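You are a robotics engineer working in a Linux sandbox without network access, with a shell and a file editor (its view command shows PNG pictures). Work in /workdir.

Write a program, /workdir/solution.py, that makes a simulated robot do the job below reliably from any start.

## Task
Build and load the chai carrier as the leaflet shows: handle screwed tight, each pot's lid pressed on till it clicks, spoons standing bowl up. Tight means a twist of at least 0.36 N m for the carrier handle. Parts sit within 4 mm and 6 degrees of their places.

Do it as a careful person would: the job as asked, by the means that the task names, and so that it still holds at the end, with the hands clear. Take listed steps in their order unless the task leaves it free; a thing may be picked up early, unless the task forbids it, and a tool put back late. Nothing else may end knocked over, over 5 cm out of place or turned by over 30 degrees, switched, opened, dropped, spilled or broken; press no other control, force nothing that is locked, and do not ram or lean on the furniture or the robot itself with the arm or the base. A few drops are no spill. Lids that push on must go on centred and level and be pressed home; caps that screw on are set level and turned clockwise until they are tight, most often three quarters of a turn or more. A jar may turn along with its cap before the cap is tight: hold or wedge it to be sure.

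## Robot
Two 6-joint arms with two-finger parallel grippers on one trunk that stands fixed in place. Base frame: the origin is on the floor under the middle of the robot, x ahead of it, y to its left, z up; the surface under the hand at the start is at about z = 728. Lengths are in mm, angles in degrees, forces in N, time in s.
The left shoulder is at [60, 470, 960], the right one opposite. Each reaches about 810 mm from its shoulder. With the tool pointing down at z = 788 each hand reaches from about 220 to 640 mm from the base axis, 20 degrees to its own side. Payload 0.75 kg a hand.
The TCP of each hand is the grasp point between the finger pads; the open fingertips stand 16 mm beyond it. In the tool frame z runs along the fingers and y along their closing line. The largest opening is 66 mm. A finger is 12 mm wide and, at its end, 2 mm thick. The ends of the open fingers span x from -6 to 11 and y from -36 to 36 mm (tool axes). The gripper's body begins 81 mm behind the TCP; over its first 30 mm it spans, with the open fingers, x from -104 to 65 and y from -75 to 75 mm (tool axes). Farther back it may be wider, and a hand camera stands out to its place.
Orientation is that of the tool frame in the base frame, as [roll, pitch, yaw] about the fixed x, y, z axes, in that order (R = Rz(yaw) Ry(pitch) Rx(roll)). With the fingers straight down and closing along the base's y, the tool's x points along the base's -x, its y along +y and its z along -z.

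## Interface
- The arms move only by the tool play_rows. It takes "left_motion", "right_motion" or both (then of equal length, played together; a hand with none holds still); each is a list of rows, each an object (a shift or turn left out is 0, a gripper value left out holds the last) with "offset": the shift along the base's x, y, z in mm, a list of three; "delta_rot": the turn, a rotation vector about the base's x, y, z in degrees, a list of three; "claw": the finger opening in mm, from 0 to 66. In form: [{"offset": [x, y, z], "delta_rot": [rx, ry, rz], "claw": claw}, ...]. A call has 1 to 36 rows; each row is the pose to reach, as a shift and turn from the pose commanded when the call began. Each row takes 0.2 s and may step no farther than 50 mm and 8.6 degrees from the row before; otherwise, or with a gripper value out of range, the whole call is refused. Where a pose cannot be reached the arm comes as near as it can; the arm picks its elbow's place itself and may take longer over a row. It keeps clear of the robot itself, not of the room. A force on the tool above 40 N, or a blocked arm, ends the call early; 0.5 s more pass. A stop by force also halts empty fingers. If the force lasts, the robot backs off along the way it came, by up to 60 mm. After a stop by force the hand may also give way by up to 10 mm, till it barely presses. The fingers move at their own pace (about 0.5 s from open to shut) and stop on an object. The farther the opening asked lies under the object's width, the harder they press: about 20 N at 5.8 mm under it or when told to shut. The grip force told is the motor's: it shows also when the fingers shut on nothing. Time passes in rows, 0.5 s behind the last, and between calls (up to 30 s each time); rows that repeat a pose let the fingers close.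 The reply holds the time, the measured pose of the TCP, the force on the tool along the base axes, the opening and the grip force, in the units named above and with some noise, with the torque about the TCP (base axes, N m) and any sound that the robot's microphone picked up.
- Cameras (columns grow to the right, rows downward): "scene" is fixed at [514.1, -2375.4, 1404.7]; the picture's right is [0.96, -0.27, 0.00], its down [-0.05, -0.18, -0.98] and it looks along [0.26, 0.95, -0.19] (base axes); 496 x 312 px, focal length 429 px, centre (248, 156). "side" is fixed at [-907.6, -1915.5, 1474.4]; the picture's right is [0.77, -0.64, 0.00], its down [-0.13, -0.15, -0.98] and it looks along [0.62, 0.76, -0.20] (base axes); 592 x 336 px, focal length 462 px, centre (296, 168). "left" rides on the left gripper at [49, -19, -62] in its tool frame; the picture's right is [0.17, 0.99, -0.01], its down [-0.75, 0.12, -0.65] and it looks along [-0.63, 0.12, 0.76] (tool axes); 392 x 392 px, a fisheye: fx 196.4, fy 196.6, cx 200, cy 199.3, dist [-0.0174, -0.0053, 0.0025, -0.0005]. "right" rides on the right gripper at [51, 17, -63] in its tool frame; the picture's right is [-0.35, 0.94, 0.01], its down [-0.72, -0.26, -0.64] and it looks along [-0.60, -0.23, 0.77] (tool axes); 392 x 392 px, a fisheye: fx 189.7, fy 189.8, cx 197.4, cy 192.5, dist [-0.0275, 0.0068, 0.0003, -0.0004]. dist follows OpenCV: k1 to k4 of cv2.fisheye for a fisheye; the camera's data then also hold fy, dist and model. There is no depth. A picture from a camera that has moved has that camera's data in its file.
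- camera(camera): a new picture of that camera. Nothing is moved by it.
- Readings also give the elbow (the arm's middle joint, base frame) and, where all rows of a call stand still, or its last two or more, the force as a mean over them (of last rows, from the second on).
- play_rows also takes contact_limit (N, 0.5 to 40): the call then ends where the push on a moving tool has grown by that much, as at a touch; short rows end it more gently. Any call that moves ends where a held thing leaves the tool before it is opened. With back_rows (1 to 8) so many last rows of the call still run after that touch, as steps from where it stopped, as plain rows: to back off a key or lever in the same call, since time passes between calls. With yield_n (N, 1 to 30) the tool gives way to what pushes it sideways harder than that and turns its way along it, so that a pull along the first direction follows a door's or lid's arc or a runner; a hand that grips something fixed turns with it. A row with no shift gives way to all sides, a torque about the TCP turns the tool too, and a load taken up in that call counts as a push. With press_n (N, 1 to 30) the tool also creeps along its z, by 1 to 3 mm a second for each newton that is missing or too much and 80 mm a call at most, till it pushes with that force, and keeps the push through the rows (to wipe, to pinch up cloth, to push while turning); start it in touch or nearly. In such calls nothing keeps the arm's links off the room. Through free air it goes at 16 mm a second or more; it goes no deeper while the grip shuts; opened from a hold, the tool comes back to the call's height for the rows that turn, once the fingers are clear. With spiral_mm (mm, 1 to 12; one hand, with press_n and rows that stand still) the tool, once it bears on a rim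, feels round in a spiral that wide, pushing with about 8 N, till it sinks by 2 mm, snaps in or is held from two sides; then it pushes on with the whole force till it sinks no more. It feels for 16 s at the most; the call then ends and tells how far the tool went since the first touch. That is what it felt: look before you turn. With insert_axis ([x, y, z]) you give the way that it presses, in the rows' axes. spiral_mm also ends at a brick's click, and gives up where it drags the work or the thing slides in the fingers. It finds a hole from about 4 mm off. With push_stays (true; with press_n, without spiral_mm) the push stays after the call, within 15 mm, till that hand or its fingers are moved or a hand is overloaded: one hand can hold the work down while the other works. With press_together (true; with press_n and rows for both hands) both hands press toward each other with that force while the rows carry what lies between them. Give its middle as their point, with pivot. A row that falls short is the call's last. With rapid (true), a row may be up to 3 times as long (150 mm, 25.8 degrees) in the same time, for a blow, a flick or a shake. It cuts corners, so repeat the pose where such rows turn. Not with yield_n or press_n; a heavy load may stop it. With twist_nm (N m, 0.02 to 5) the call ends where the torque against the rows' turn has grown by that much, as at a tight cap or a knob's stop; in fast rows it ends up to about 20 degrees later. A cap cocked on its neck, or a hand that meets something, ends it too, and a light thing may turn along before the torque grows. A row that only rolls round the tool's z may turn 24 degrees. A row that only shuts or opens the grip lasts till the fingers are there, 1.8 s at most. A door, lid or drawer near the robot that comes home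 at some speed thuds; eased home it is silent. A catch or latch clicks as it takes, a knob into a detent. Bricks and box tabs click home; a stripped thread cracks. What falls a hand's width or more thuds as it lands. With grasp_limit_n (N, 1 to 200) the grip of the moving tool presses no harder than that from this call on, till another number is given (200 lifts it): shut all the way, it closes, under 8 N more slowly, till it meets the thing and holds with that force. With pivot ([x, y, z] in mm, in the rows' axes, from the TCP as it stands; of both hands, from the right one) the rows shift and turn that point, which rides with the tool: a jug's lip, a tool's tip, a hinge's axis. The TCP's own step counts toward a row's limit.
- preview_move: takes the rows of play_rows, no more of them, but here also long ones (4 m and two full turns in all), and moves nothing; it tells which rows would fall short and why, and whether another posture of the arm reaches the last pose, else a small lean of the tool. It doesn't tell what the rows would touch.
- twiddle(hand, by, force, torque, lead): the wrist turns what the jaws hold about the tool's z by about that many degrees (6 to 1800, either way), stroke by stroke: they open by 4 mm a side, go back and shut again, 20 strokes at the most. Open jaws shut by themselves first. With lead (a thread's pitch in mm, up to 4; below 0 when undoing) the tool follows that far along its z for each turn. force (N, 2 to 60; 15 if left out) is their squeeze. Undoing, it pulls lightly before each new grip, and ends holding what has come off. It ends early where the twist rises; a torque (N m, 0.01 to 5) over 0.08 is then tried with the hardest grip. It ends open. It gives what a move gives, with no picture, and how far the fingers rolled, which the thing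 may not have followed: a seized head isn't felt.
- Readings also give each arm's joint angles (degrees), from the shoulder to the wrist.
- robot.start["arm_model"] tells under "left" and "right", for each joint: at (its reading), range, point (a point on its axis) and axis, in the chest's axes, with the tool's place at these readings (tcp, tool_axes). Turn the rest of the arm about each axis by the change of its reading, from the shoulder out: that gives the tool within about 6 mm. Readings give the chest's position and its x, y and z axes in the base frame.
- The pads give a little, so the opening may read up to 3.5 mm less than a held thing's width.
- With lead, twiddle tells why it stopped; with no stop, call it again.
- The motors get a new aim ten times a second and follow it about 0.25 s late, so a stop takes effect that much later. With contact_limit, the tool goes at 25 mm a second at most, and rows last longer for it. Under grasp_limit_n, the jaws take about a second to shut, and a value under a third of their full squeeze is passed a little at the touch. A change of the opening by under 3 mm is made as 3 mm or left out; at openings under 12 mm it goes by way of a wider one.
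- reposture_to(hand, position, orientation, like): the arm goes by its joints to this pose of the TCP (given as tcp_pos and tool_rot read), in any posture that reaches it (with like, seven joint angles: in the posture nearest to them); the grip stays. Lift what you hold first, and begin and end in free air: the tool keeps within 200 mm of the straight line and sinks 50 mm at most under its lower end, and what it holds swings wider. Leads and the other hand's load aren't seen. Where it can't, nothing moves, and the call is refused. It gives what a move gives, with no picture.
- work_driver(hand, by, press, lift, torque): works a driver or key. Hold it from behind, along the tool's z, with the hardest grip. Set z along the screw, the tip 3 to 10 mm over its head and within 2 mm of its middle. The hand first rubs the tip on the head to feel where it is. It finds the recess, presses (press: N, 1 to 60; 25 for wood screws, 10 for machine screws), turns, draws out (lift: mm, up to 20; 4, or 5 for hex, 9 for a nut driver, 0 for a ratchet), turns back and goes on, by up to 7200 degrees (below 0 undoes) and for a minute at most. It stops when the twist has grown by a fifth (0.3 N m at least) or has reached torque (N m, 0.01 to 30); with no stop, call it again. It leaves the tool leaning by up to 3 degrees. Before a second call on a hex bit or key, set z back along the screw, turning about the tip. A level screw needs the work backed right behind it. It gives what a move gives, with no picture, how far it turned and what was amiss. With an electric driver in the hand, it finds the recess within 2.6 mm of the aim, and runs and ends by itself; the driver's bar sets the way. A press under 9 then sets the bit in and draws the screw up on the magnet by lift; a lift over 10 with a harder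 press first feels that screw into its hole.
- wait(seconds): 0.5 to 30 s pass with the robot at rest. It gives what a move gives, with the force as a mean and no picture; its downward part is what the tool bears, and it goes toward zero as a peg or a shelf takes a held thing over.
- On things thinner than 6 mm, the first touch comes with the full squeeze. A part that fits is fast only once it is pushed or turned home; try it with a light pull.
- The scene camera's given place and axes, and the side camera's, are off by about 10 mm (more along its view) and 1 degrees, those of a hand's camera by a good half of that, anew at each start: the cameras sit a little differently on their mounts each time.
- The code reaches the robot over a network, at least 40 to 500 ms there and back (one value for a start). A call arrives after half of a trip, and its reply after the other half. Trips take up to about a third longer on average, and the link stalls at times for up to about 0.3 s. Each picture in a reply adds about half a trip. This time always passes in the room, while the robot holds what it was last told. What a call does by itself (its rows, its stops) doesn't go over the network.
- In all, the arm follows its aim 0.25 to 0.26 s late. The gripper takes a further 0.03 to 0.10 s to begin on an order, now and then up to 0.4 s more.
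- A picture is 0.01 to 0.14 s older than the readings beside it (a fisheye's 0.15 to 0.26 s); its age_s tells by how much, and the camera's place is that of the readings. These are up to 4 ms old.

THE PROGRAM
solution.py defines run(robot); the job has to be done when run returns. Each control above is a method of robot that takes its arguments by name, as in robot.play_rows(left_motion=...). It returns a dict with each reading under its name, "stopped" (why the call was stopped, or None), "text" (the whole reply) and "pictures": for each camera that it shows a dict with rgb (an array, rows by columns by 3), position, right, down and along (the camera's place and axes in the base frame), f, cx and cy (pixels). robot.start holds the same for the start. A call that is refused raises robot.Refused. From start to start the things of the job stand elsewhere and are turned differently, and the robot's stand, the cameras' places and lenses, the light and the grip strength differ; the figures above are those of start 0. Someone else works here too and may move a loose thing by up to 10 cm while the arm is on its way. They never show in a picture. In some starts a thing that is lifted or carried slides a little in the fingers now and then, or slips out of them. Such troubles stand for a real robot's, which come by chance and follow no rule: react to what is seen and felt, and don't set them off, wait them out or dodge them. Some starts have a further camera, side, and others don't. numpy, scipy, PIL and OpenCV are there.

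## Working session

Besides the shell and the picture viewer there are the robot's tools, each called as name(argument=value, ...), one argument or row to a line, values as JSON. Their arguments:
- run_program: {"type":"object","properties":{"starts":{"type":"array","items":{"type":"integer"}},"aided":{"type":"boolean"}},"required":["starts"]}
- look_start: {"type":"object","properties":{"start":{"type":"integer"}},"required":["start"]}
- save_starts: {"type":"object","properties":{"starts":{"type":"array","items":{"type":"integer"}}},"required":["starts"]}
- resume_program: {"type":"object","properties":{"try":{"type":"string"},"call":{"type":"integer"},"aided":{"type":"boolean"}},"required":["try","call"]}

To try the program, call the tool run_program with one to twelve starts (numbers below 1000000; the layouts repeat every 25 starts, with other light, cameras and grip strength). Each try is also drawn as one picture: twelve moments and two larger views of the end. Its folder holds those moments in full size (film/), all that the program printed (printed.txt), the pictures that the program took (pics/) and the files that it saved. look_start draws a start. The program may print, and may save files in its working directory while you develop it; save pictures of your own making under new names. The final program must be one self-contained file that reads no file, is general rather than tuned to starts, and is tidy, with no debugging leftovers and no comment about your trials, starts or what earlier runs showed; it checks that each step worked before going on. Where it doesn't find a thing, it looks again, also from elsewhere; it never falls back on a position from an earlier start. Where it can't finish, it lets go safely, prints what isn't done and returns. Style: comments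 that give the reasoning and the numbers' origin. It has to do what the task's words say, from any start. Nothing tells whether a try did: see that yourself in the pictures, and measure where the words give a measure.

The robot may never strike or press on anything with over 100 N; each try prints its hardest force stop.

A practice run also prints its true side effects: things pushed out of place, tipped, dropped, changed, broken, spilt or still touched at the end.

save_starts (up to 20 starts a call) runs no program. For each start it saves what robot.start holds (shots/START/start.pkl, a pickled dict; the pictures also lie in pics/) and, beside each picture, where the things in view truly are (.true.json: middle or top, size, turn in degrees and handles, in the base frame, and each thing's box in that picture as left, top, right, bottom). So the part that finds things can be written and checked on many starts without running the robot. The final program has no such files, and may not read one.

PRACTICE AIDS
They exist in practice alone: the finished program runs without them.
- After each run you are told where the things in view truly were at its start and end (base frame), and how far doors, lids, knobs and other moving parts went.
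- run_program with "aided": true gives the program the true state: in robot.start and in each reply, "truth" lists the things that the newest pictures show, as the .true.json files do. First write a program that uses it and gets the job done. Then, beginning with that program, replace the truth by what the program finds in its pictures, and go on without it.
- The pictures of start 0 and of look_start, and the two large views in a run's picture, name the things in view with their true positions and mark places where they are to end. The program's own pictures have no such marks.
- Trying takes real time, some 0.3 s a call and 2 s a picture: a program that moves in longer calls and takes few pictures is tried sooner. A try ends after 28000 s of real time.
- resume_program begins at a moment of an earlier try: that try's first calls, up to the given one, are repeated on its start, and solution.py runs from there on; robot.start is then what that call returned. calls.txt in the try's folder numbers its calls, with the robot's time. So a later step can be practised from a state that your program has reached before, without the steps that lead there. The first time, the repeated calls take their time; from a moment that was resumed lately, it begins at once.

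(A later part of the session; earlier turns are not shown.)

```bash
cd /workdir && cat src/60_plan* src/70_skills*
```

```text
# --------------------------------------------------------------------------------------
# Choosing how to hold a thing, so that one grip serves both to take and to place it.
# --------------------------------------------------------------------------------------
class Grips:
    """Tool poses in a thing's axes, each with its cost, the width between the pads, and
    the opening to come with."""

    def __init__(self, *families):
        rows = []
        for point, azimuths, tilts, short, width, opening, cost, *rolled in families:
            azimuth, tilt, roll = combos(azimuths, tilts, (0, 180))
            # The pads' middle line lies 2.5 mm off the TCP.
            poses = aimed(point, azimuth, tilt, roll + sum(rolled)) @ shift([-2.5, 0, -short])
            rows.append((poses, cost + (tilt / 50)**2, 0 * tilt + width, 0 * tilt + opening))
        self.poses, self.costs, self.widths, self.openings = map(np.concatenate, zip(*rows))


TILTS = np.arange(0, 71, 7)
GRIPS = {  # where the fingers aim, azimuths, tilts, how far short the TCP stays, width, opening, cost
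    # A glass at the limit of the reach is taken with the very tips.
    "glass": Grips((72 * Z, [0], TILTS, 0, 54, 66, 0), (76 * Z, [0], TILTS[7:], 12, 54, 66, 1.5),
                   *[(79 * Z, [0], (56, 60, 64, 68), short, 52, 66, short / 5) for short in (19, 23, 27)]),
    "pot": Grips((60 * Z, [0], TILTS, 2, 49.5, 66, 0)),
    "lid": Grips((24.5 * Z, [0], TILTS, 6.5, 16, 34, 0)),
    "sleeve": Grips((26 * Z, [0], TILTS, 3, 22, 40, 0)),
    # A spoon is held by its stem: its rounded bowl would swivel between the pads. Steep
    # fingers have to pass the bowl's flat faces; slanting ones reach under it from any side.
    "spoon": Grips((77 * Z, [0], TILTS, 10, 6, 22, 0), (67 * Z, np.arange(15, 180, 15), TILTS[6:], 10, 6, 22, 0.3),
                   (67 * Z, [90], np.arange(42, 127, 7), 14, 6, 22, 1)),
    # The handle by its stem, by its bar from above, or, as it lies, across its bar.
    "handle": Grips(*[(z * Z, [90], np.arange(35, 127, 7), 10, 8, 26, cost) for z, cost in ((62, 0), (42, 0.3), (85, 0.3))],
                    (70 * Z, [70, 110], np.arange(42, 127, 14), 11.5, 8, 20, 0.8),
                    (105 * Z, [90], np.arange(76, 127, 14), 10, 8, 26, 1),
                    (BAR_HEIGHT * Z, [0], TILTS[:4], 4, 18.5, 40, 0),
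                    *[([x, 0, BAR_HEIGHT], np.arange(48, 133, 14), [90], 9, 17, 36, 1, 90) for x in (20, -20)]),
    # The plate is held by a web between two holes near its middle; farther out it twists free.
    "plate": Grips(([50, 0, -1.5], [0, 180], TILTS[:7], 6, 28, 50, 0.3),
                   ([0, 40, -1.5], [90, 270], TILTS[:7], 6, 48, 66, 0)),
    "rest": Grips(*[([89, y, 10], [90, 270], TILTS[:8], 9, 12, 34, abs(y) / 100) for y in (45, 24, -24, -45)]),
}
# A camera that looks straight along a pot cannot tell its lean, nor see a spoon's tip.
for _kind, _aside, _cost in (("pot", 33, 1.5), ("spoon", 33, 0.7)):
    GRIPS[_kind].costs += _cost * (norm(apply(GRIPS[_kind].poses, [[50, 0, -62]])[:, 0, :2]) < _aside)
# Once it is on the base, the plate is only pulled or held still, so any web will do.
WEB_GRIPS = Grips(*[([x, 0, -1.5], [0, 180], TILTS[:8], 6, 28, 50, 0) for x in (50, 128, -50, -128)],
                  *[([0, y, -1.5], [90, 270], TILTS[:8], 6, 48, 66, 0) for y in (40, -40)])
# The turns about its own z under which a thing is the same to take, and the same once placed.
ANY_TURN, HALF_TURN = turn(2, np.arange(0, 360, 10)), turn(2, np.array([0, 180]))
ROUND = ("glass", "pot", "lid", "sleeve")
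BACK = 48.0  # the hand comes and goes along its fingers from this far off
# How far a thing is lifted to come free, or lowered to go home: the depth of its seat and more.
STROKE = {"glass": 52, "pot": 52, "lid": 25, "sleeve": 66, "spoon": 48, "handle": 30, "plate": 30, "rest": 30}


def grips_for(arm, thing):
    grips = copy.copy(GRIPS[thing.kind] if thing.seat is None else WEB_GRIPS)
    if arm.held is thing:
        grips.poses, grips.openings = inv(arm.in_hand)[None], np.array([min(arm.width + 12, WIDE_OPEN)])
    return grips


def rate(room, arm, thing, places, obstacles):
    """The cost of every grip (last axis) on a thing at each of several poses; infinite
    where the hand cannot get there, or cannot come and go freely."""
    grips, stroke = grips_for(arm, thing), STROKE[thing.kind]
    reserve = 0 if arm.held is thing else 2.5  # a grip never comes out quite as planned
    poses = places[:, None] @ grips.poses
    stops = np.array([poses, poses @ shift(-BACK / 2 * Z), poses @ shift(-BACK * Z),
                      *[shift(stroke * part * Z) @ poses for part in (1 / 3, 2 / 3, 1)]])
    q, far = backward(arm.shoulder, stops)
    # Room to the limits for later corrections, roughly in millimetres at the fingers.
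    spare = np.minimum(q - arm.zeros - JOINT_LOW, JOINT_HIGH + arm.zeros - q) * [4, 4, 2, 0.6, 0.6, 0.6]
    spare = np.minimum(spare.min(-1), WRIST_REACH - far).min(0)
    body = hand_pieces(arm)
    ok = (spare > reserve) & (np.abs(q - q[0]).max((0, -1)) < 35) & (clearance(grips.poses, body, thing.shape.spheres) > reserve)
    gap = np.full(ok.shape, -2.0)
    gap[ok] = clearance(stops[:, ok].reshape(-1, 4, 4), body, obstacles, room.table).reshape(len(stops), -1).min(0) - 4
    for opening in np.unique(grips.openings):
        some = (gap > -2) & (grips.openings == opening)
        fingers = clearance(stops[:, some].reshape(-1, 4, 4), finger_pieces(opening), obstacles, room.table)
        gap[some] = np.minimum(gap[some], fingers.reshape(len(stops), -1).min(0))
    cost = 1.5 * np.exp(-gap / 5) + np.exp(-np.abs(spare) / 8) + (q[0, ..., 3] / 110)**2 + (q[0, ..., 5] / 300)**2
    cost += 0.7 * np.exp(-np.abs(WRIST_REACH - far[0]) / 20)  # a stretched arm is less steady
    for pose in room.failed:  # what has gone wrong once is tried another way
        cost += np.exp(-norm(origin(poses) - origin(pose)) / 60 - norm(norm(poses[..., :3, :3] - pose[:3, :3])) / 0.6)
    return np.where(gap > reserve - 2, cost, np.inf)


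def free_spots(room, thing, obstacles, least_gap=10):
    """Poses in which a thing can be put down for a while, apart from everything else. Only
    the ground between the parts as first seen is known to be bare table."""
    if thing.stands_in_hole:  # it is just turned where it stands
        return thing.pose @ ANY_TURN[1:18:2]
    pose, _, period = RESTS[thing.kind][0]
    pose = shift(-apply(pose, thing.shape.middle) * [1, 1, 0]) @ pose
    grid, found = box(range(-400, 480, 16), range(-96, 330, 16), [0]), []
    axes = shift(room.centre) @ turn(2, bearing(axis_of(room.one("base").pose, 0)))
    for yaw in np.arange(0, period or 1, 30):
        poses = axes @ shift(grid) @ turn(2, yaw) @ pose
        beyond = apply(poses, thing.shape.corners)[..., :2] @ room.ground[:, :2].T + room.ground[:, 2]
        gap = np.minimum(clearance(poses, thing.shape.pieces, obstacles), least_gap + 10 - beyond.max((1, 2)))
        while gap.max() > least_gap:
            found.append(poses[gap.argmax()])
            gap[norm(grid - grid[gap.argmax()]) < (90 if period == 360 else 40)] = 0
    if thing.kind == "sleeve":  # small enough to stand between the holes of the ring plate
        found += list(room.one("plate").pose @ shift(box([0], (29, -29), [0])))
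    return np.reshape(found, (-1, 4, 4))


class Plan:
    """The cheapest way for one of the arms to take a thing to one of the targets. Where no
    single grip serves well, it leads to a spot where another grip or arm can take over.
    `later` are the obstacles at the time of placing, if they differ from those now."""
    EXTRA_MOVE = 2.5

    def __init__(self, room, thing, targets, arms=None, later=None, relay=False):
        arms = arms or room.arms
        grips = grips_for(arms[0], thing)
        # What is built in cannot be turned end for end.
        alike = HALF_TURN[:1] if thing.seat is not None else ANY_TURN if thing.kind in ROUND else HALF_TURN

        def costs(places, obstacles=room.obstacles([thing])):  # by place, then by arm and grip
            rates = [rate(room, arm, thing, places.reshape(-1, 4, 4), obstacles) + grips.costs / 2 for arm in arms]
            return np.hstack(rates).reshape(*places.shape[:-2], -1)

        self.thing = thing
        taking, placing = costs(thing.pose @ alike), costs(targets) if later is None else costs(targets, later)
        self.cost, self.final = (taking.min(0) + placing.min(0)).min(), True
        if relay and self.cost > 2 * self.EXTRA_MOVE and taking.min() < np.inf:
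            spots = free_spots(room, thing, room.obstacles([thing]))[:, None] @ alike[::2 if thing.kind in ROUND else 1]
            if len(spots):
                passing = np.array([costs(spot) for spot in spots])
                best = passing.min(1)
                onward = (best + placing.min(0)).min(1) + self.EXTRA_MOVE
                onward = np.minimum(onward, ((best[:, None] + best).min(2) + onward).min(1) + self.EXTRA_MOVE)
                total = (best + taking.min(0)).min(1) + onward
                if total.min() < self.cost:
                    self.cost, self.final = total.min(), False
                    targets, placing = spots[total.argmin()], passing[total.argmin()]
        choice = (taking.min(0) + placing.min(0)).argmin()
        side, i = divmod(choice, len(grips.poses))
        turned = alike[taking[:, choice].argmin()]
        self.grip, self.target = turned @ grips.poses[i], targets[placing[:, choice].argmin()] @ inv(turned)
        self.arm, self.width, self.opening = arms[side], grips.widths[i], grips.openings[i]


# --------------------------------------------------------------------------------------
# Taking and placing.
# --------------------------------------------------------------------------------------
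def check_hold(room, arm):
    """Look how the thing sits in the fingers, and give the picture. Between flat pads it can
    slide, or swing about the closing line. What hangs from them seldom swings, and one view
    tells its lean poorly; so a slip counts only if clearly more outline fits with it."""
    view, thing = arm.look(), arm.held
    record('prior', view.index, thing.name, view.tool @ arm.in_hand)  #DEV
    slack, slips = (4, 0.8, 4, 1.5, 5, 1.5), [(0, 0), (6, 0), (0, 8), (0, -8), (13, 0), (4, 18), (4, -18)]
    masked, reaches = copy.copy(view), (6, 4, 3, 2, 2)
    if thing.kind == "spoon":  # it is thin, and a hole behind it looks like its tip
        slack, reaches = (0.7, 0.7, 0.7, 0.7, 1, 10), (3, 2, 2)
        for hole in [*apply(room.one("block").pose, BLOCK_HOLES + 30 * Z), *apply(room.one("plate").pose, SPOON_HOLES)]:
            masked.clear = masked.clear & 1 - view.cover(ring(hole, 4.5, 8)[:, :3], 1)

    def fitted(slide, swing, slack):
        guess = shift(-slide * Z) @ view.tool @ turn(1, swing) @ arm.in_hand
        return Fit(thing.shape.outline, guess, [masked], slack, reaches, about=view.tool)

    best = fitted(0, 0, (2, 0.8, 2, 0.1, 0.1, 0.1) if thing.kind in ROUND else slack)
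    for slip in slips:
        fit = fitted(*slip, slack)
        margin = max(best.count, 80) * (0.03 if thing.kind in ("plate", "handle") else 0.12)
        if fit.share * fit.count > best.share * best.count + margin:
            best = fit
    note('hold', thing.name, best.share, best.count, untwist(inv(view.tool) @ best.pose @ inv(arm.in_hand)), arm.width)  #DEV
    if best.share > 0.4:
        arm.in_hand = inv(view.tool) @ best.pose
    thing.pose = view.tool @ arm.in_hand
    record('hold', view.index, thing.name, thing.pose)  #DEV
    return view


def look_closely(room, arm, thing):
    """Make sure that a thing is where it is thought to be, and measure it anew."""
    views, slack, about = [arm.look()], None, None
    if thing.stands_in_hole:  # the block shows its place better than the thin spoon does
        block = room.one("block")
        found = refit(block, views, room.resting())
        if found.merit > 1:
            for standing in [spoon for spoon in room.loose("spoon") if spoon.stands_in_hole] + [block]:
                standing.pose = found.pose @ inv(block.pose) @ standing.pose
        slack, about = (0.3, 0.3, 0.3, 1.2, 1.2, 8), apply(thing.pose, 20 * Z)
    found = refit(thing, views, room.resting(), slack, about)
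    if found.merit < 1.4 and not thing.stands_in_hole:
        found = refit_widely(thing, views, room.resting())
    note('seen', thing.name, found.merit, untwist(shift(-thing.middle) @ found.pose @ inv(thing.pose) @ shift(thing.middle)))  #DEV
    record('seen', views[0].index, thing.name, found.pose)  #DEV
    if found.merit < 1:
        raise Trouble(f"the {thing.name} is not where it should be")
    thing.pose = found.pose


def grasp(room, plan):
    """Go to a thing, look once more, and close the fingers on it."""
    thing, arm, grip = plan.thing, plan.arm, plan.grip
    note('PLAN', thing.name, arm.side, plan.final, plan.cost, 180 - lean(thing.pose @ grip), 180 - lean(plan.target @ grip), origin(grip), origin(plan.target))  #DEV
    room.in_work = thing
    if plan.cost == np.inf:
        raise Trouble(f"no hand can get at the {thing.name}")
    if not room.other(arm).held:
        room.park(room.other(arm))
    arm.grip(plan.opening)
    room.travel(arm, arm.solve(thing.pose @ grip @ shift(-BACK * Z))[0])
    look_closely(room, arm, thing)
    goal = thing.pose @ grip
    arm.settle(goal @ shift(-36 * Z), within=1.5)
    arm.move(goal, step=8)
    arm.settle(goal, within=1.2, tries=2)
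    note('at', untwist(inv(goal) @ arm.pose))  #DEV
    if norm(origin(arm.pose) - origin(goal)) > 7:
        raise Trouble(f"the fingers met something on their way to the {thing.name}")
    width = arm.grip(0)
    note('width', width, untwist(inv(goal) @ arm.pose))  #DEV
    if not max(plan.width - 5, 1.5) < width < plan.width + 4:
        raise Trouble(f"the fingers closed to {width} mm on the {thing.name}")
    arm.held, arm.held_width, arm.in_hand, arm.taken_from = thing, width, inv(arm.pose) @ thing.pose, thing.pose
    arm.in_hand[1, 3] = inv(plan.grip)[1, 3]  # the fingers have centred it


def pushing(arm, force):
    """The change of the motors' aims that makes the hand push with a force."""
    slope = slopes_of(lambda q: origin(arm.true_pose(q)), arm.q)[1]
    return np.degrees(np.degrees(force @ slope) / 1000 / JOINT_STIFFNESS)


def enter(arm, rim):
    """Lower what is held through the pose at which it meets the rim of its seat. Where it
    lands on the rim, feel round in widening circles with a light push till it sinks."""
    arm.settle(shift(3.5 * Z) @ rim, within=0.6)
    note('over', origin(arm.pose) - origin(rim))  #DEV
    arm.move(shift(-7 * Z) @ rim, step=2.5)
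    for radius in (1.0, 1.8, 2.6, 3.5, 4.5, None):
        off = origin(arm.pose) - origin(rim)
        note('enter', radius, off, *feel(arm)[:1])  #DEV
        if off[2] < -3.8 or radius is None:
            break
        spots = np.vstack([radius * heading(np.arange(0, 361, 40) + 100 * radius), 0 * Z])
        arm.follow(arm.solve(shift(spots + off[2] * Z) @ rim)[0], effort=pushing(arm, -4 * Z))
    if off[2] > 0:  # it met the rim early, so it hangs that much lower than was thought
        arm.in_hand = inv(arm.pose) @ shift(-(off[2] + 1) * Z) @ arm.pose @ arm.in_hand
    return off[2] < -3.8


def lower(arm, goal, beyond=3.0):
    """Go down till what is held rests, a little at a time so that nothing is forced. Gives
    how far above the goal the hand has stopped."""
    height = (origin(arm.pose) - origin(goal))[2]
    for aim in np.linspace(height, -beyond, int(abs(height) / 15) + 2)[1:]:
        arm.move(shift(aim * Z) @ goal, step=5)
        height = (origin(arm.pose) - origin(goal))[2]
        if height > aim + 6:
            break
    return height


def centre(arm, goal):
    """A glass has some 3 mm of play in its hole. Where the hand has strayed in setting it
    down, ease it up and set it down again, aiming off by as much."""
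    aim = 0 * Z
    for _ in range(4):
        off = origin(arm.pose) - origin(goal)
        if norm(off[:2]) < 1:
            break
        aim = aim - 0.7 * off * [1, 1, 0]
        arm.move(shift(aim + (off[2] + 4) * Z) @ goal)
        arm.move(shift(aim + min(off[2] - 1.5, -1) * Z) @ goal, step=3)


# A spoon is let go once its tip is 5 mm into the socket, since the hand has no room lower down.
SPOON_SEAT, SPOON_SLIDE = 6.0, 8.0
THREAD_START = PLATE_SEAT + 5  # the handle drops this far onto the stud before it has to be turned
# How far above its seat a part meets the rim of the hole, the stud, or the pot.
ENTRY = {"glass": PLATE_SEAT - TRAY_FLOOR, "pot": PLATE_SEAT - TRAY_FLOOR, "spoon": PLATE_SEAT - SPOON_SEAT - SPOON_SLIDE,
         "sleeve": STUD_TOP - TRAY_FLOOR, "plate": STUD_TOP - PLATE_SEAT + 3, "handle": STUD_TOP - THREAD_START, "lid": 8}


def best_place(room, arm, targets):
    """Which of the targets suits the way that the thing is held."""
    costs = rate(room, arm, arm.held, targets, room.obstacles())[:, 0]
    if costs.min(initial=np.inf) == np.inf:
        raise Trouble(f"the {arm.held.name} cannot be placed as it is held")
    return targets[costs.argmin()]


def hover(room, arm, seat):
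    """Bring what is held over its seat, and look at both. Gives the hand's pose for the seat."""
    base, entry = room.one("base"), ENTRY[arm.held.kind]
    above = 22 if arm.held.kind == "spoon" else 14  # its tip has to show clear of the hole
    seen = False
    for aside in (0 * Z, 10 * Z - 110 * Y, 0 * Z):  # where it hides the carrier, look past it
        room.travel(arm, arm.solve(base.pose @ shift(aside + (entry + above) * Z) @ seat @ inv(arm.in_hand))[0])
        view = check_hold(room, arm)
        seen |= locate_carrier(room, [view], origin(seat) + entry * Z)
        record('carrier', view.index, room.top_of_carrier().name, room.top_of_carrier().pose)  #DEV
        if seen and not aside.any():
            return base.pose @ seat @ inv(arm.in_hand)
        if arm.held.kind != "plate":
            break
    raise Trouble("the carrier is not where it was")


def release(arm):
    """Open a little and draw the fingers back, as far as the arm can."""
    if arm.held:
        arm.let_go()
    arm.grip(arm.width + 12)
    for back in (BACK, BACK * 0.7, BACK * 0.4):
        path = arm.straight(arm.pose @ shift(-back * Z), step=10)
        if path:
            arm.follow(path)
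            break


def pick(room, plan):
    grasp(room, plan)
    plan.arm.move(shift(STROKE[plan.thing.kind] * Z) @ plan.arm.pose, step=10)
    check_hold(room, plan.arm)


# Where the hand aims at each try at a hole: twice where it is seen, then round about that.
AIMS = [0 * Z, 0 * Z, *(2.2 * heading(np.array([0, 180, 90, 270])))]


def put_down(room, arm, target):
    """Set what is held on the table, or a spoon back into its block."""
    thing = arm.held
    depth = 30 * (thing.kind == "spoon" and lean(target) < 20)
    for aim in AIMS if depth else AIMS[:1]:
        room.travel(arm, arm.solve(shift((depth + 20) * Z) @ target @ inv(arm.in_hand))[0])
        check_hold(room, arm)
        goal = shift(aim) @ target @ inv(arm.in_hand)
        down = (not depth or enter(arm, shift(depth * Z) @ goal)) and lower(arm, goal) < 7
        note('put', origin(arm.pose) - origin(goal))  #DEV
        if down:
            release(arm)
            thing.pose = target
            return look_closely(room, arm, thing)
        arm.move(shift(20 * Z) @ arm.pose, step=10)
    raise Trouble(f"something is in the way of the {thing.name}")


def fetch(room, thing, seats):
    """Take a part, by way of other spots if need be, in a grip that suits one of the seats.
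    Gives the arm and that seat."""
    base = room.one("base")
    for _ in range(4):
        plan = Plan(room, thing, base.pose @ seats, relay=thing.kind != "plate")
        if plan.final:
            pick(room, plan)
            return plan.arm, inv(base.pose) @ best_place(room, plan.arm, base.pose @ seats)
        if thing.stands_in_hole:
            spin = inv(thing.pose) @ plan.target
            grasp(room, plan)
            plan.arm.move(thing.pose @ spin @ inv(plan.arm.in_hand))
            release(plan.arm)
        else:
            pick(room, plan)
            put_down(room, plan.arm, plan.target)
    raise Trouble(f"no grip on the {thing.name} leads to its place")


def choose(room, name, targets):
    """Of like parts that suit the targets about equally, one from the right: the glasses'
    holes that are left for later are hard to reach from there."""
    loose = room.loose(name)
    if not loose:
        raise Trouble(f"no loose {name} is to be seen")
    return loose[0] if len(loose) == 1 else min(
        loose, key=lambda thing: min(Plan(room, thing, targets).cost, 9) + thing.middle[1] / 200)


def insert(room, name, spot):
    """Fetch a part and lower it into its seat at a spot of the carrier."""
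    if any(thing.seat is not None and norm(origin(thing.seat) - spot) < 1 for thing in room.all(name)):
        return
    slide = SPOON_SLIDE * Z * (name == "spoon")
    seats = shift(spot + slide) @ (HALF_TURN if name == "plate" else ANY_TURN)
    thing = choose(room, name, room.one("base").pose @ seats)
    arm, seat = fetch(room, thing, seats)
    for aim in AIMS:
        goal = shift(aim) @ hover(room, arm, seat)
        rim = shift(ENTRY[thing.kind] * Z) @ goal
        if thing.kind == "lid":
            home = press_on(arm, goal)
        else:
            beyond = 0.5 if thing.kind in ("plate", "spoon") else 3  # pressed down, the plate would tip
            home = enter(arm, rim) and lower(arm, goal, beyond) < max(4, 0.2 * ENTRY[thing.kind])
        if home and thing.kind in ("glass", "pot"):
            centre(arm, goal)
        note('down', home, origin(arm.pose) - origin(goal), rel(thing.kind, spot))  #DEV
        if home:
            thing.seat = shift(-slide) @ seat
            release(arm)
            return inspect(room, thing, [arm.look()])
        arm.move(shift(14 * Z) @ rim, step=8)
    raise Trouble(f"the {thing.name} does not go into its place")


def press_on(arm, goal):
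    """Set a lid on its pot, and press ever harder till it snaps home, which takes 25 N at most."""
    arm.settle(shift(12 * Z) @ goal, within=0.6)
    note('over', origin(arm.pose) - origin(goal))  #DEV
    arm.heard = ""
    arm.move(shift(-2 * Z) @ goal, step=2.5)
    for more in (5, 10, 15, 20, 25, None):
        note('press', more, origin(arm.pose) - origin(goal), *feel(arm)[:2])  #DEV
        snapped = "snap" in arm.heard or "click" in arm.heard
        if snapped or more is None or arm.reply[arm.side + "_wrist_force"][2] > 32:
            break
        arm.follow([arm.q], effort=pushing(arm, -more * Z))
    arm.follow([arm.q])
    return snapped


def inspect(room, thing, views):
    """Make sure that a part which was felt to go home also sits in its seat, within the
    task's 4 mm and 6 degrees. One that is clearly seen out of it counts as loose again."""
    locate_carrier(room, views, origin(thing.seat))
    thing.pose = room.one("base").pose @ thing.seat
    seated = refit(thing, views, room.resting(), (0.5, 0.5, 0.5, 0.3, 0.3, 10), reaches=(3, 2))
    found = refit(thing, views, room.resting(), (5, 5, 5, 4, 4, 10))
    note('INSPECT', thing.name, seated.merit, found.merit, found.in_view, found.middle - thing.middle, lean(found.pose), rel(thing.kind, origin(thing.seat)))  #DEV
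    record('seen', views[0].index, thing.name, found.pose)  #DEV
    astray = found.merit > max(1.2, 1.6 * seated.merit) and (norm(found.middle - thing.middle) > 4 or lean(found.pose) > 6)
    if astray or thing.kind == "plate" and origin(found.pose)[2] > room.table + PLATE_SEAT + 6:  # on top of its pins
        thing.pose, thing.seat = found.pose, None
        raise Trouble(f"the {thing.name} does not sit in its place")
```

```bash
cd /workdir && cat src/80_job* src/90_run* src/dev.py; cat exp/full.py
```

```text
# --------------------------------------------------------------------------------------
# The job.
# --------------------------------------------------------------------------------------
CARRIER_BODY = box((-165, 165), (-77, 77), (0, PLATE_SEAT))
LOADED_CARRIER = np.vstack([SHAPES["base"].spheres, rod(40 * Z, 150 * Z, 6, 10), spheres(ring(174 * Z, 32, 16)[:, :3], 9)]
                           + [rod(hole + 30 * Z, hole + 75 * Z, 29, 15) for hole in BIG_HOLES]
                           + [rod(hole + 40 * Z, hole + 115 * Z, 12, 10) for hole in SPOON_HOLES])


def apart(a, b):
    return norm((origin(a) - origin(b))[:2])


def straight_way(start, goal, step):
    return np.array([between(start, goal, part) for part in np.linspace(0, 1, int(apart(start, goal) / step) + 2)])


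def tow_way(room, goal):
    """Poses by which the carrier slides to about the goal, keeping as far as it can from
    what stands beside its way, and the least gap. Found stage by stage on a lattice."""
    line = straight_way(room.one("base").pose, goal, 8)
    side, yaw = combos(np.arange(-60, 61, 4), np.arange(-22.5, 23, 1.5))
    poses = line[:, None] @ shift(np.outer(side, X)) @ turn(2, yaw)
    others = room.obstacles(room.carrier() + room.all("rest"))
    gaps = np.array([clearance(row, [CARRIER_BODY], others) for row in poses])
    costs = np.exp(-gaps / 4) + 0.01 * ((side / 30)**2 + (yaw / 10)**2)
    # In the end one hand has to stand upright over the stud: 560 mm from its shoulder at most.
    far = np.min([norm((origin(poses[-1]) - origin(arm.shoulder))[:, :2]) for arm in room.arms], 0)
    costs[-1] = 4 * costs[-1] + 0.1 * np.maximum(far - 555, 0)
    steps = cdist(*[np.c_[side / 4, yaw / 1.5]] * 2)
    steps = np.where(steps < 1.5, 0.004 * steps, np.inf)
    total, came = np.where((side == 0) & (yaw == 0), 0, np.inf), []
    for cost in costs[1:]:
        came.append((total + steps).argmin(1))
        total = (total + steps).min(1) + cost
    way = [total.argmin()]
    for before in came[::-1]:
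        way.insert(0, before[way[0]])
    return poses[np.arange(len(way)), way], gaps[np.arange(len(way)), way].min()


def slide_carrier(room, arm, way, hand):
    """Take the hand along with the carrier, keeping its pose in the carrier's axes."""
    q, ok = arm.solve(way @ hand)
    if not ok.all():
        raise Trouble("the carrier's way is out of reach")
    arm.follow(q[1:])
    note('towed', untwist(inv(arm.true_pose(q[-1])) @ arm.pose), tsay('base'), tsay('handle'))  #DEV
    arm.follow([arm.q])
    move_carrier(room, level(arm.pose @ inv(hand), room.table))
    release(arm)
    if not locate_carrier(room, [arm.look()]):
        find_carrier(room)
    room.park(arm)


def lift_rest(room, stations, spots=None, tolls=(0, 0)):
    """Take up the plate's rest, so that it can go on one of the spots, or anywhere free, and
    be taken up again with the loaded carrier at the stations. Each arm costs a toll besides."""
    rest = room.one("rest")
    later = np.vstack([room.obstacles(room.carrier() + [rest])]
                      + [spheres(apply(pose, LOADED_CARRIER[:, :3]), LOADED_CARRIER[:, 3]) for pose in stations])
    if spots is None:
        spots = free_spots(room, rest, later, 4)
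    plans = [Plan(room, rest, (spots[:, None] @ HALF_TURN).reshape(-1, 4, 4), [arm], later) for arm in room.arms]
    plan = plans[np.argmin([plan.cost + toll for plan, toll in zip(plans, tolls)])]
    pick(room, plan)
    return plan


def bring_near(room):
    """The base stands too far off for an upright hand, so it takes the place of the rest."""
    plate = room.one("plate")
    if not room.homes:
        room.wanted["rest"] = 1
        take_stock(room, [view for arm in room.arms for view in room.look_at(arm, room.centre)], patch(room.centre, 200))
        room.homes = {name: level(room.one(name).pose, room.table) for name in ("rest", "base")}
    way, gap = tow_way(room, room.homes["rest"])
    note('tow gap', gap)  #DEV
    if apart(way[0], way[-1]) < 25:
        return
    others = room.obstacles(room.carrier() + room.all("rest"))
    tows = {arm: Plan(room, plate, way[-1:] @ plate.seat, [room.other(arm)], others) for arm in room.arms}
    lifting = lift_rest(room, way[-1:], tolls=[tow.cost for tow in tows.values()])
    room.park(lifting.arm)
    tow = tows[lifting.arm]
    grasp(room, tow)
    slide_carrier(room, tow.arm, way, inv(way[0]) @ tow.arm.pose)
    put_down(room, lifting.arm, lifting.target)
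    room.park(lifting.arm)
    if apart(room.one("base").pose, way[-1]) > 25:
        raise Trouble("the carrier has not come along")


# The open fingers with their backs against the near edge of the plate, in the base's axes.
PUSHING_HAND = aimed([0, -72, 24], 90, 40) @ shift(-16 * Z)


def put_back(room):
    """Push the carrier home, since a grip on the handle might work it loose; then bring the
    rest home. The task allows 50 mm, of which 20 are left for errors."""
    base, rest, homes = room.one("base"), room.one("rest"), room.homes
    if apart(base.pose, homes["base"]) > 30:
        way = straight_way(base.pose, homes["base"], 40)
        if clearance(way, [CARRIER_BODY], rest.spheres()).min() < 12:
            plan = lift_rest(room, [*way, base.pose @ shift(-80 * Y)])
            put_down(room, plan.arm, plan.target)
        arm = min(room.arms, key=lambda arm: backward(arm.shoulder, way @ PUSHING_HAND)[1].max())
        find_carrier(room)
        room.park(room.other(arm))
        arm.grip(WIDE_OPEN)
        room.travel(arm, arm.solve(base.pose @ PUSHING_HAND @ shift(-BACK * Z))[0])
        arm.move(base.pose @ PUSHING_HAND, step=6)
        slide_carrier(room, arm, straight_way(base.pose, homes["base"], 6), PUSHING_HAND)
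    if apart(rest.pose, homes["rest"]) > 30:
        plan = lift_rest(room, [base.pose], homes["rest"] @ shift(box((0, -15, 15), (0, -15, 15), [0])))
        put_down(room, plan.arm, plan.target)
    if apart(base.pose, homes["base"]) > 30:
        raise Trouble("the carrier has not got back to its place")


# The task asks for 0.36 N m. The wrist's own friction reads as 0.1 more, and a margin is added.
TIGHT = 0.62
PITCH = 1.25  # an M8 thread


def turn_bar(arm):
    """One stroke clockwise, a call at a time since a thread comes tight within a few degrees.
    Gives the twist at its end."""
    arm.follow([arm.q], effort=pushing(arm, -3 * Z))
    twist_felt = 0.0
    while twist_felt < TIGHT and arm.q[5] < 156:
        arm.play([arm.command @ turn(2, min(16 if twist_felt < 0.2 else 2.5, 160 - arm.q[5]))])
        twist_felt = arm.reply[arm.side + "_torque"][2]
        if twist_felt > .17: note('twist', arm.q[5], *feel(arm), tsay('handle'), tsay('base'))  #DEV
    arm.follow([arm.q - 0.5 * np.eye(6)[5]])
    return twist_felt


def on_bar(arm, handle):
    """The upright grip on the handle's bar that leaves the wrist most room to turn it."""
    grips = [frame(apply(handle.pose, (BAR_HEIGHT + 2) * Z), -Z, way * axis_of(handle.pose, 0)) for way in (1, -1)]
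    q, ok = arm.solve(np.array(grips))
    return grips[np.where(ok & (q[:, 5] > -160), q[:, 5], np.inf).argmin()]


def find_bar(room, arm, handle):
    """Look how the handle stands on the stud; it may have turned any way."""
    views = [arm.look()]
    found = max((refit(Thing("handle", handle.pose @ turn(2, yaw)), views, slack=(5, 5, 3, 1, 1, 12))
                 for yaw in range(0, 180, 9)), key=lambda found: found.merit)
    note('bar', found.merit, apply(inv(room.one("base").pose), origin(found.pose)), bearing(axis_of(found.pose, 0)), tsay('handle'))  #DEV
    record('seen', views[0].index, 'handle', found.pose)  #DEV
    if found.merit < 1:
        raise Trouble("the handle does not stand on the stud")
    handle.pose = found.pose
    handle.seat = shift(PLATE_SEAT * Z) @ turn(2, bearing(axis_of(inv(room.one("base").pose) @ found.pose, 0)))


def tighten_handle(room):
    """One hand holds the carrier by its plate while the other turns the bar from above."""
    handle, plate = room.one("handle"), room.one("plate")
    arm = room.nearest_arm(handle.middle)
    holder = room.other(arm)
    room.fixtures.append(rod(apply(handle.pose, 270 * Z), apply(handle.pose, 370 * Z), 130, 30))  # the turning hand
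    plan = Plan(room, plate, plate.pose[None], [holder])
    room.fixtures.pop()
    grasp(room, plan)
    arm.grip(44)
    room.travel(arm, arm.solve(shift(BACK * Z) @ on_bar(arm, handle))[0])
    find_bar(room, arm, handle)
    goal = on_bar(arm, handle)
    room.travel(arm, arm.solve(shift(BACK * Z) @ goal)[0])
    for _ in range(14):  # half a turn each; the thread is about four turns long
        arm.move(goal, step=10)
        arm.settle(goal, within=1.2, tries=2)
        if not 13 < arm.grip(0) < 23:
            raise Trouble("the fingers missed the handle's bar")
        begin = arm.q[5]
        tight = turn_bar(arm) >= TIGHT
        note('stroke', arm.q[5], origin(arm.pose) - origin(goal), *feel(arm), tsay('handle'), tsay('base'))  #DEV
        goal = goal @ turn(2, arm.q[5] - begin) @ shift((arm.q[5] - begin) / 360 * PITCH * Z)
        arm.grip(44)
        arm.move(shift(32 * Z) @ goal, step=12)
        if tight:
            break
        arm.follow(np.linspace(arm.q, arm.q - 180 * np.eye(6)[5], 24))
        goal = goal @ turn(2, 180)
    release(holder)
    move_carrier(room, plate.pose @ inv(plate.seat))
    find_bar(room, arm, handle)
    if not tight:
        raise Trouble("the handle turns but does not come tight")


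# The leaflet's steps. Far holes are filled before near ones, which would be in the hand's way.
POTS = (("white", 40), ("green", -40))
STEPS = [
    ("the sleeve on the stud", insert, "sleeve", TRAY_FLOOR * Z),
    ("the ring plate on the base", insert, "plate", PLATE_SEAT * Z),
    ("the carrier within reach", bring_near),
    ("the handle on the stud", insert, "handle", THREAD_START * Z),
    ("the handle tight", tighten_handle),
    *[(f"glass {i + 1} in its hole", insert, "glass", spot)
      for i, spot in enumerate(box((50, -50, -128), (40, -40), [TRAY_FLOOR]))],
    *[(f"the {colour} pot in its hole", insert, colour + " pot", [128, y, TRAY_FLOOR]) for colour, y in POTS],
    *[(f"the {colour} lid pressed on", insert, colour + " lid", [128, y, 66]) for colour, y in POTS],
    *[(f"the {which} spoon in its hole", insert, "spoon", [0, y, SPOON_SEAT]) for which, y in (("far", 58), ("near", -58))],
    ("the carrier and the plate's rest back in their places", put_back),
]


def set_aside(room, arm):
    """Put what is held back where it came from, or else on any free spot."""
    thing = arm.held
    turns = ANY_TURN if thing.kind in ROUND else HALF_TURN
    spots = arm.taken_from[None]
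    if thing.kind not in ("plate", "spoon"):  # these two go nowhere but on their rest or block
        spots = spots[clearance(spots, thing.shape.pieces, room.obstacles()) > 0]
        spots = np.vstack([spots, free_spots(room, thing, room.obstacles())])
    put_down(room, arm, best_place(room, arm, (spots[:, None] @ turns).reshape(-1, 4, 4)))


def set_down_here(room, arm):
    """The last resort: lower what is held till it rests on whatever is below."""
    lowest = apply(arm.pose @ arm.in_hand, arm.held.shape.corners)[:, 2].min()
    lower(arm, shift((room.table - lowest) * Z) @ arm.pose)
    release(arm)


def clear_hands(room):
    """Let go of everything without dropping it, and take the hands away."""
    for arm in sorted(room.arms, key=lambda arm: bool(arm.held and arm.held.seat is None)):
        for unload in (set_aside, set_aside, set_down_here, set_down_here):
            try:
                if arm.held and arm.held.seat is None:
                    unload(room, arm)
                elif not room.is_parked(arm):
                    release(arm)
                room.park(arm)
                break
            except (Trouble, arm.robot.Refused) as trouble:
                print(f"While clearing the {arm.side} hand: {trouble}.")
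                room.failed.append(arm.pose)


TRIES = 5


def attempt(robot, room, what, step, *args):
    """Do a step; after trouble, let go, see how things stand now, and try again."""
    for tries in range(TRIES):
        try:
            if tries and room.ground is not None:
                look_again(room, everywhere=tries > 1)
            step(room, *args)
            checkpoint(room)  #DEV
            room.failed = []
            return True
        except (Trouble, robot.Refused) as trouble:
            print(f"Trouble with {what}: {trouble}.")
            note('TROUBLE at', '>'.join(f.name for f in traceback.extract_tb(trouble.__traceback__)[1:]))  #DEV
            room.failed += [arm.pose for arm in room.arms if not room.is_parked(arm)]
            clear_hands(room)
    return False


def run(robot):
    room = Room(robot)
    steps = [("the parts found", prepare)] + STEPS
    room, steps = resume(robot, room, steps)  #DEV
    while steps and attempt(robot, room, *steps[0]):
        steps.pop(0)
    if len(steps) > 1 and room.homes and attempt(robot, room, *steps[-1]):  # tidy up all the same
        steps.pop()
    clear_hands(room)
    print("Not done: " + "; ".join(step[0] for step in steps) + "." if steps else "The carrier is built and loaded.")
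# ---------------- development only ----------------
import pickle, time, traceback, sys, io
np.set_printoptions(precision=1, suppress=True, linewidth=220)
DEV = {'views': [], 'calls': 0, 'log': [], 'truth': {}, 'clock': 0, 'rec': []}
def _fmt(a): return round(float(a), 2) if isinstance(a, (float, np.floating)) else a
def note(*a): print(f"[{DEV['calls']}/{len(DEV['views'])}]", *map(_fmt, a))
def record(tag, *a): DEV['rec'].append((tag, DEV['calls'], len(DEV['views']), a))
class Spy:
    def __init__(s, robot): s._r = robot; s.start = robot.start; s.Refused = robot.Refused
    def __getattr__(s, name):
        f = getattr(s._r, name)
        def call(**kw):
            r = f(**kw); DEV['calls'] += 1
            DEV.update({k: v for k, v in r.items() if k.endswith(('_tcp_pos', '_grip_force'))})
            if 'truth' in r:
                for t in r['truth']:
                    old = [o for o in DEV['truth'] if o['name'] == t['name'] and all(norm(np.subtract(o['centre'], n['centre'])) > 9 for n in r['truth'] if n['name'] == t['name'])]
                    d = [round(norm(np.subtract(DEV[a + '_tcp_pos'], t['centre']))) for a in ('left', 'right')]
                    held = any(DEV[a + '_grip_force'] > 5 and k < (130 + 120 * ('slide_carrier' in [f.name for f in traceback.extract_stack()])) for a, k in zip(('left', 'right'), d))
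                    if old and not held and 'slide_carrier' not in [f.name for f in traceback.extract_stack()] and not DEV.get('quiet') and all(norm(np.subtract(o['centre'], t['centre'])) > 9 for o in DEV['truth'] if o['name'] == t['name']):
                        note('!!MOVED', t['name'], old[0]['centre'], t['centre'], t['tilt'], 'hands', d)
                DEV['truth'] = r['truth']
            DEV['clock'] = r.get('clock', DEV['clock'])
            DEV['log'].append((DEV['calls'], name, kw, {k: v for k, v in r.items() if k not in ('pictures',)}))
            extra = {k: v for k, v in r.items() if not k.startswith(('left_', 'right_', 'chest', 'head', 'left joints', 'right joints')) and k not in ('text', 'truth', 'pictures', 'clock', 'taken', 'stops so far') and v}
            if extra: note('   robot says', extra)
            return r
        return call
_look = Arm.look
def _devlook(self):
    v = _look(self); v.index = len(DEV['views']); v.truth = DEV['truth']; v.call = DEV['calls']; c = copy.copy(v); c.rgb = cv2.imencode('.png', v.rgb)[1]; c.clear = cv2.imencode('.png', v.clear)[1]; DEV['views'].append(c); return v
Arm.look = _devlook
_follow = Arm.follow
def _devfollow(self, path, **o):
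    q0 = self.q.copy(); r = _follow(self, path, **o)
    record('follow', self.side, q0, np.array(path), self.q.copy(), self.aim(), self.sense.copy(), self.command_known, r, getattr(self.held, 'name', None)); return r
Arm.follow = _devfollow
def feel(a): return np.r_[a.reply[a.side + '_wrist_force']], 100 * np.r_[a.reply[a.side + '_torque']], a.width, a.reply[a.side + '_grip_force']
View.__getstate__ = lambda s: {k: v for k, v in s.__dict__.items() if k != 'tone'}
class _P(pickle.Pickler):
    def persistent_id(s, o):
        if isinstance(o, Spy): return 'ROBOT'
        if isinstance(o, type) and globals().get(o.__name__) is o and o.__module__ == Arm.__module__: return o.__name__
def dump(name, obj):
    with open(name, 'wb') as f: _P(f).dump(obj)
def load(name, robot=None):
    class U(pickle.Unpickler):
        def persistent_load(s, pid): return robot if pid == 'ROBOT' else globals()[pid]
    return U(open(name, 'rb')).load()
RESUME = None
DEV['step'] = 0
def checkpoint(room):
    dump(f'ck_{DEV["step"]}.pkl', (DEV['calls'], room)); note('CHECKPOINT', DEV['step'], 'clock', DEV['clock']); DEV['step'] += 1
    if DEV['step'] > DEV.get('last', 99): raise SystemExit
def resume(robot, room, steps):
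    if not RESUME: return room, steps
    DEV['calls'], room = load(f'/workdir/runs/{RESUME[0]}/ck_{RESUME[1]}.pkl', robot); DEV['step'] = RESUME[1] + 1
    if isinstance(room, tuple): room = room[0]; room.homes = {'rest': room.rest_home, 'base': room.base_home}; room.wanted = dict(STOCK, rest=1); room.in_work = None
    for t in room.things: t.shape = SHAPES[t.kind]
    return room, steps[DEV['step']:]
def rel(name, spot=None):
    "true pose relative to the base"
    b = true('base')
    if not b: return None
    b = b[0]; B = shift([*b['centre'][:2], b['foot_top_z'][0]]) @ turn(2, wrap(b['yaw'] + 90, 180) - 90)
    r = [(apply(inv(B), t['centre'])[:2], t['foot_top_z'][0] - b['foot_top_z'][0], t['tilt']) for t in true(name) if t['name'].endswith(name)]
    return [x for x in r if spot is None or norm(x[0] - np.array(spot)[:2]) < 30]
def stock_errors(room):
    out = []
    for t in room.things:
        T = [x for x in DEV['truth'] if x['name'].endswith(t.kind) and (t.name == t.kind or t.name.split()[0] in x['name'])]
        e = min([norm((t.middle - x['centre'])[:2]) for x in T], default=0)
        if e > 10: out.append((t.name, t.middle, round(e)))
    return out
def true(name): return [t for t in DEV['truth'] if name in t['name']]
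def tsay(name): return [(t['centre'], t['yaw'], t['tilt']) for t in true(name)]
_run = run
def run(robot):
    t0 = time.time(); DEV['truth'] = robot.start.get('truth', {})
    if RESUME: Room.__init__ = lambda *a: None
    try: _run(Spy(robot))
    except SystemExit: pass
    except Exception: print(traceback.format_exc())
    finally:
        dump('views.pkl', DEV['views']); dump('log.pkl', DEV['log']); dump('rec.pkl', DEV['rec'])
        import resource; print('real', round(time.time() - t0), 'MB', resource.getrusage(0).ru_maxrss // 1000, 'cpu', round(time.process_time())); print(' ' * 3000)
```

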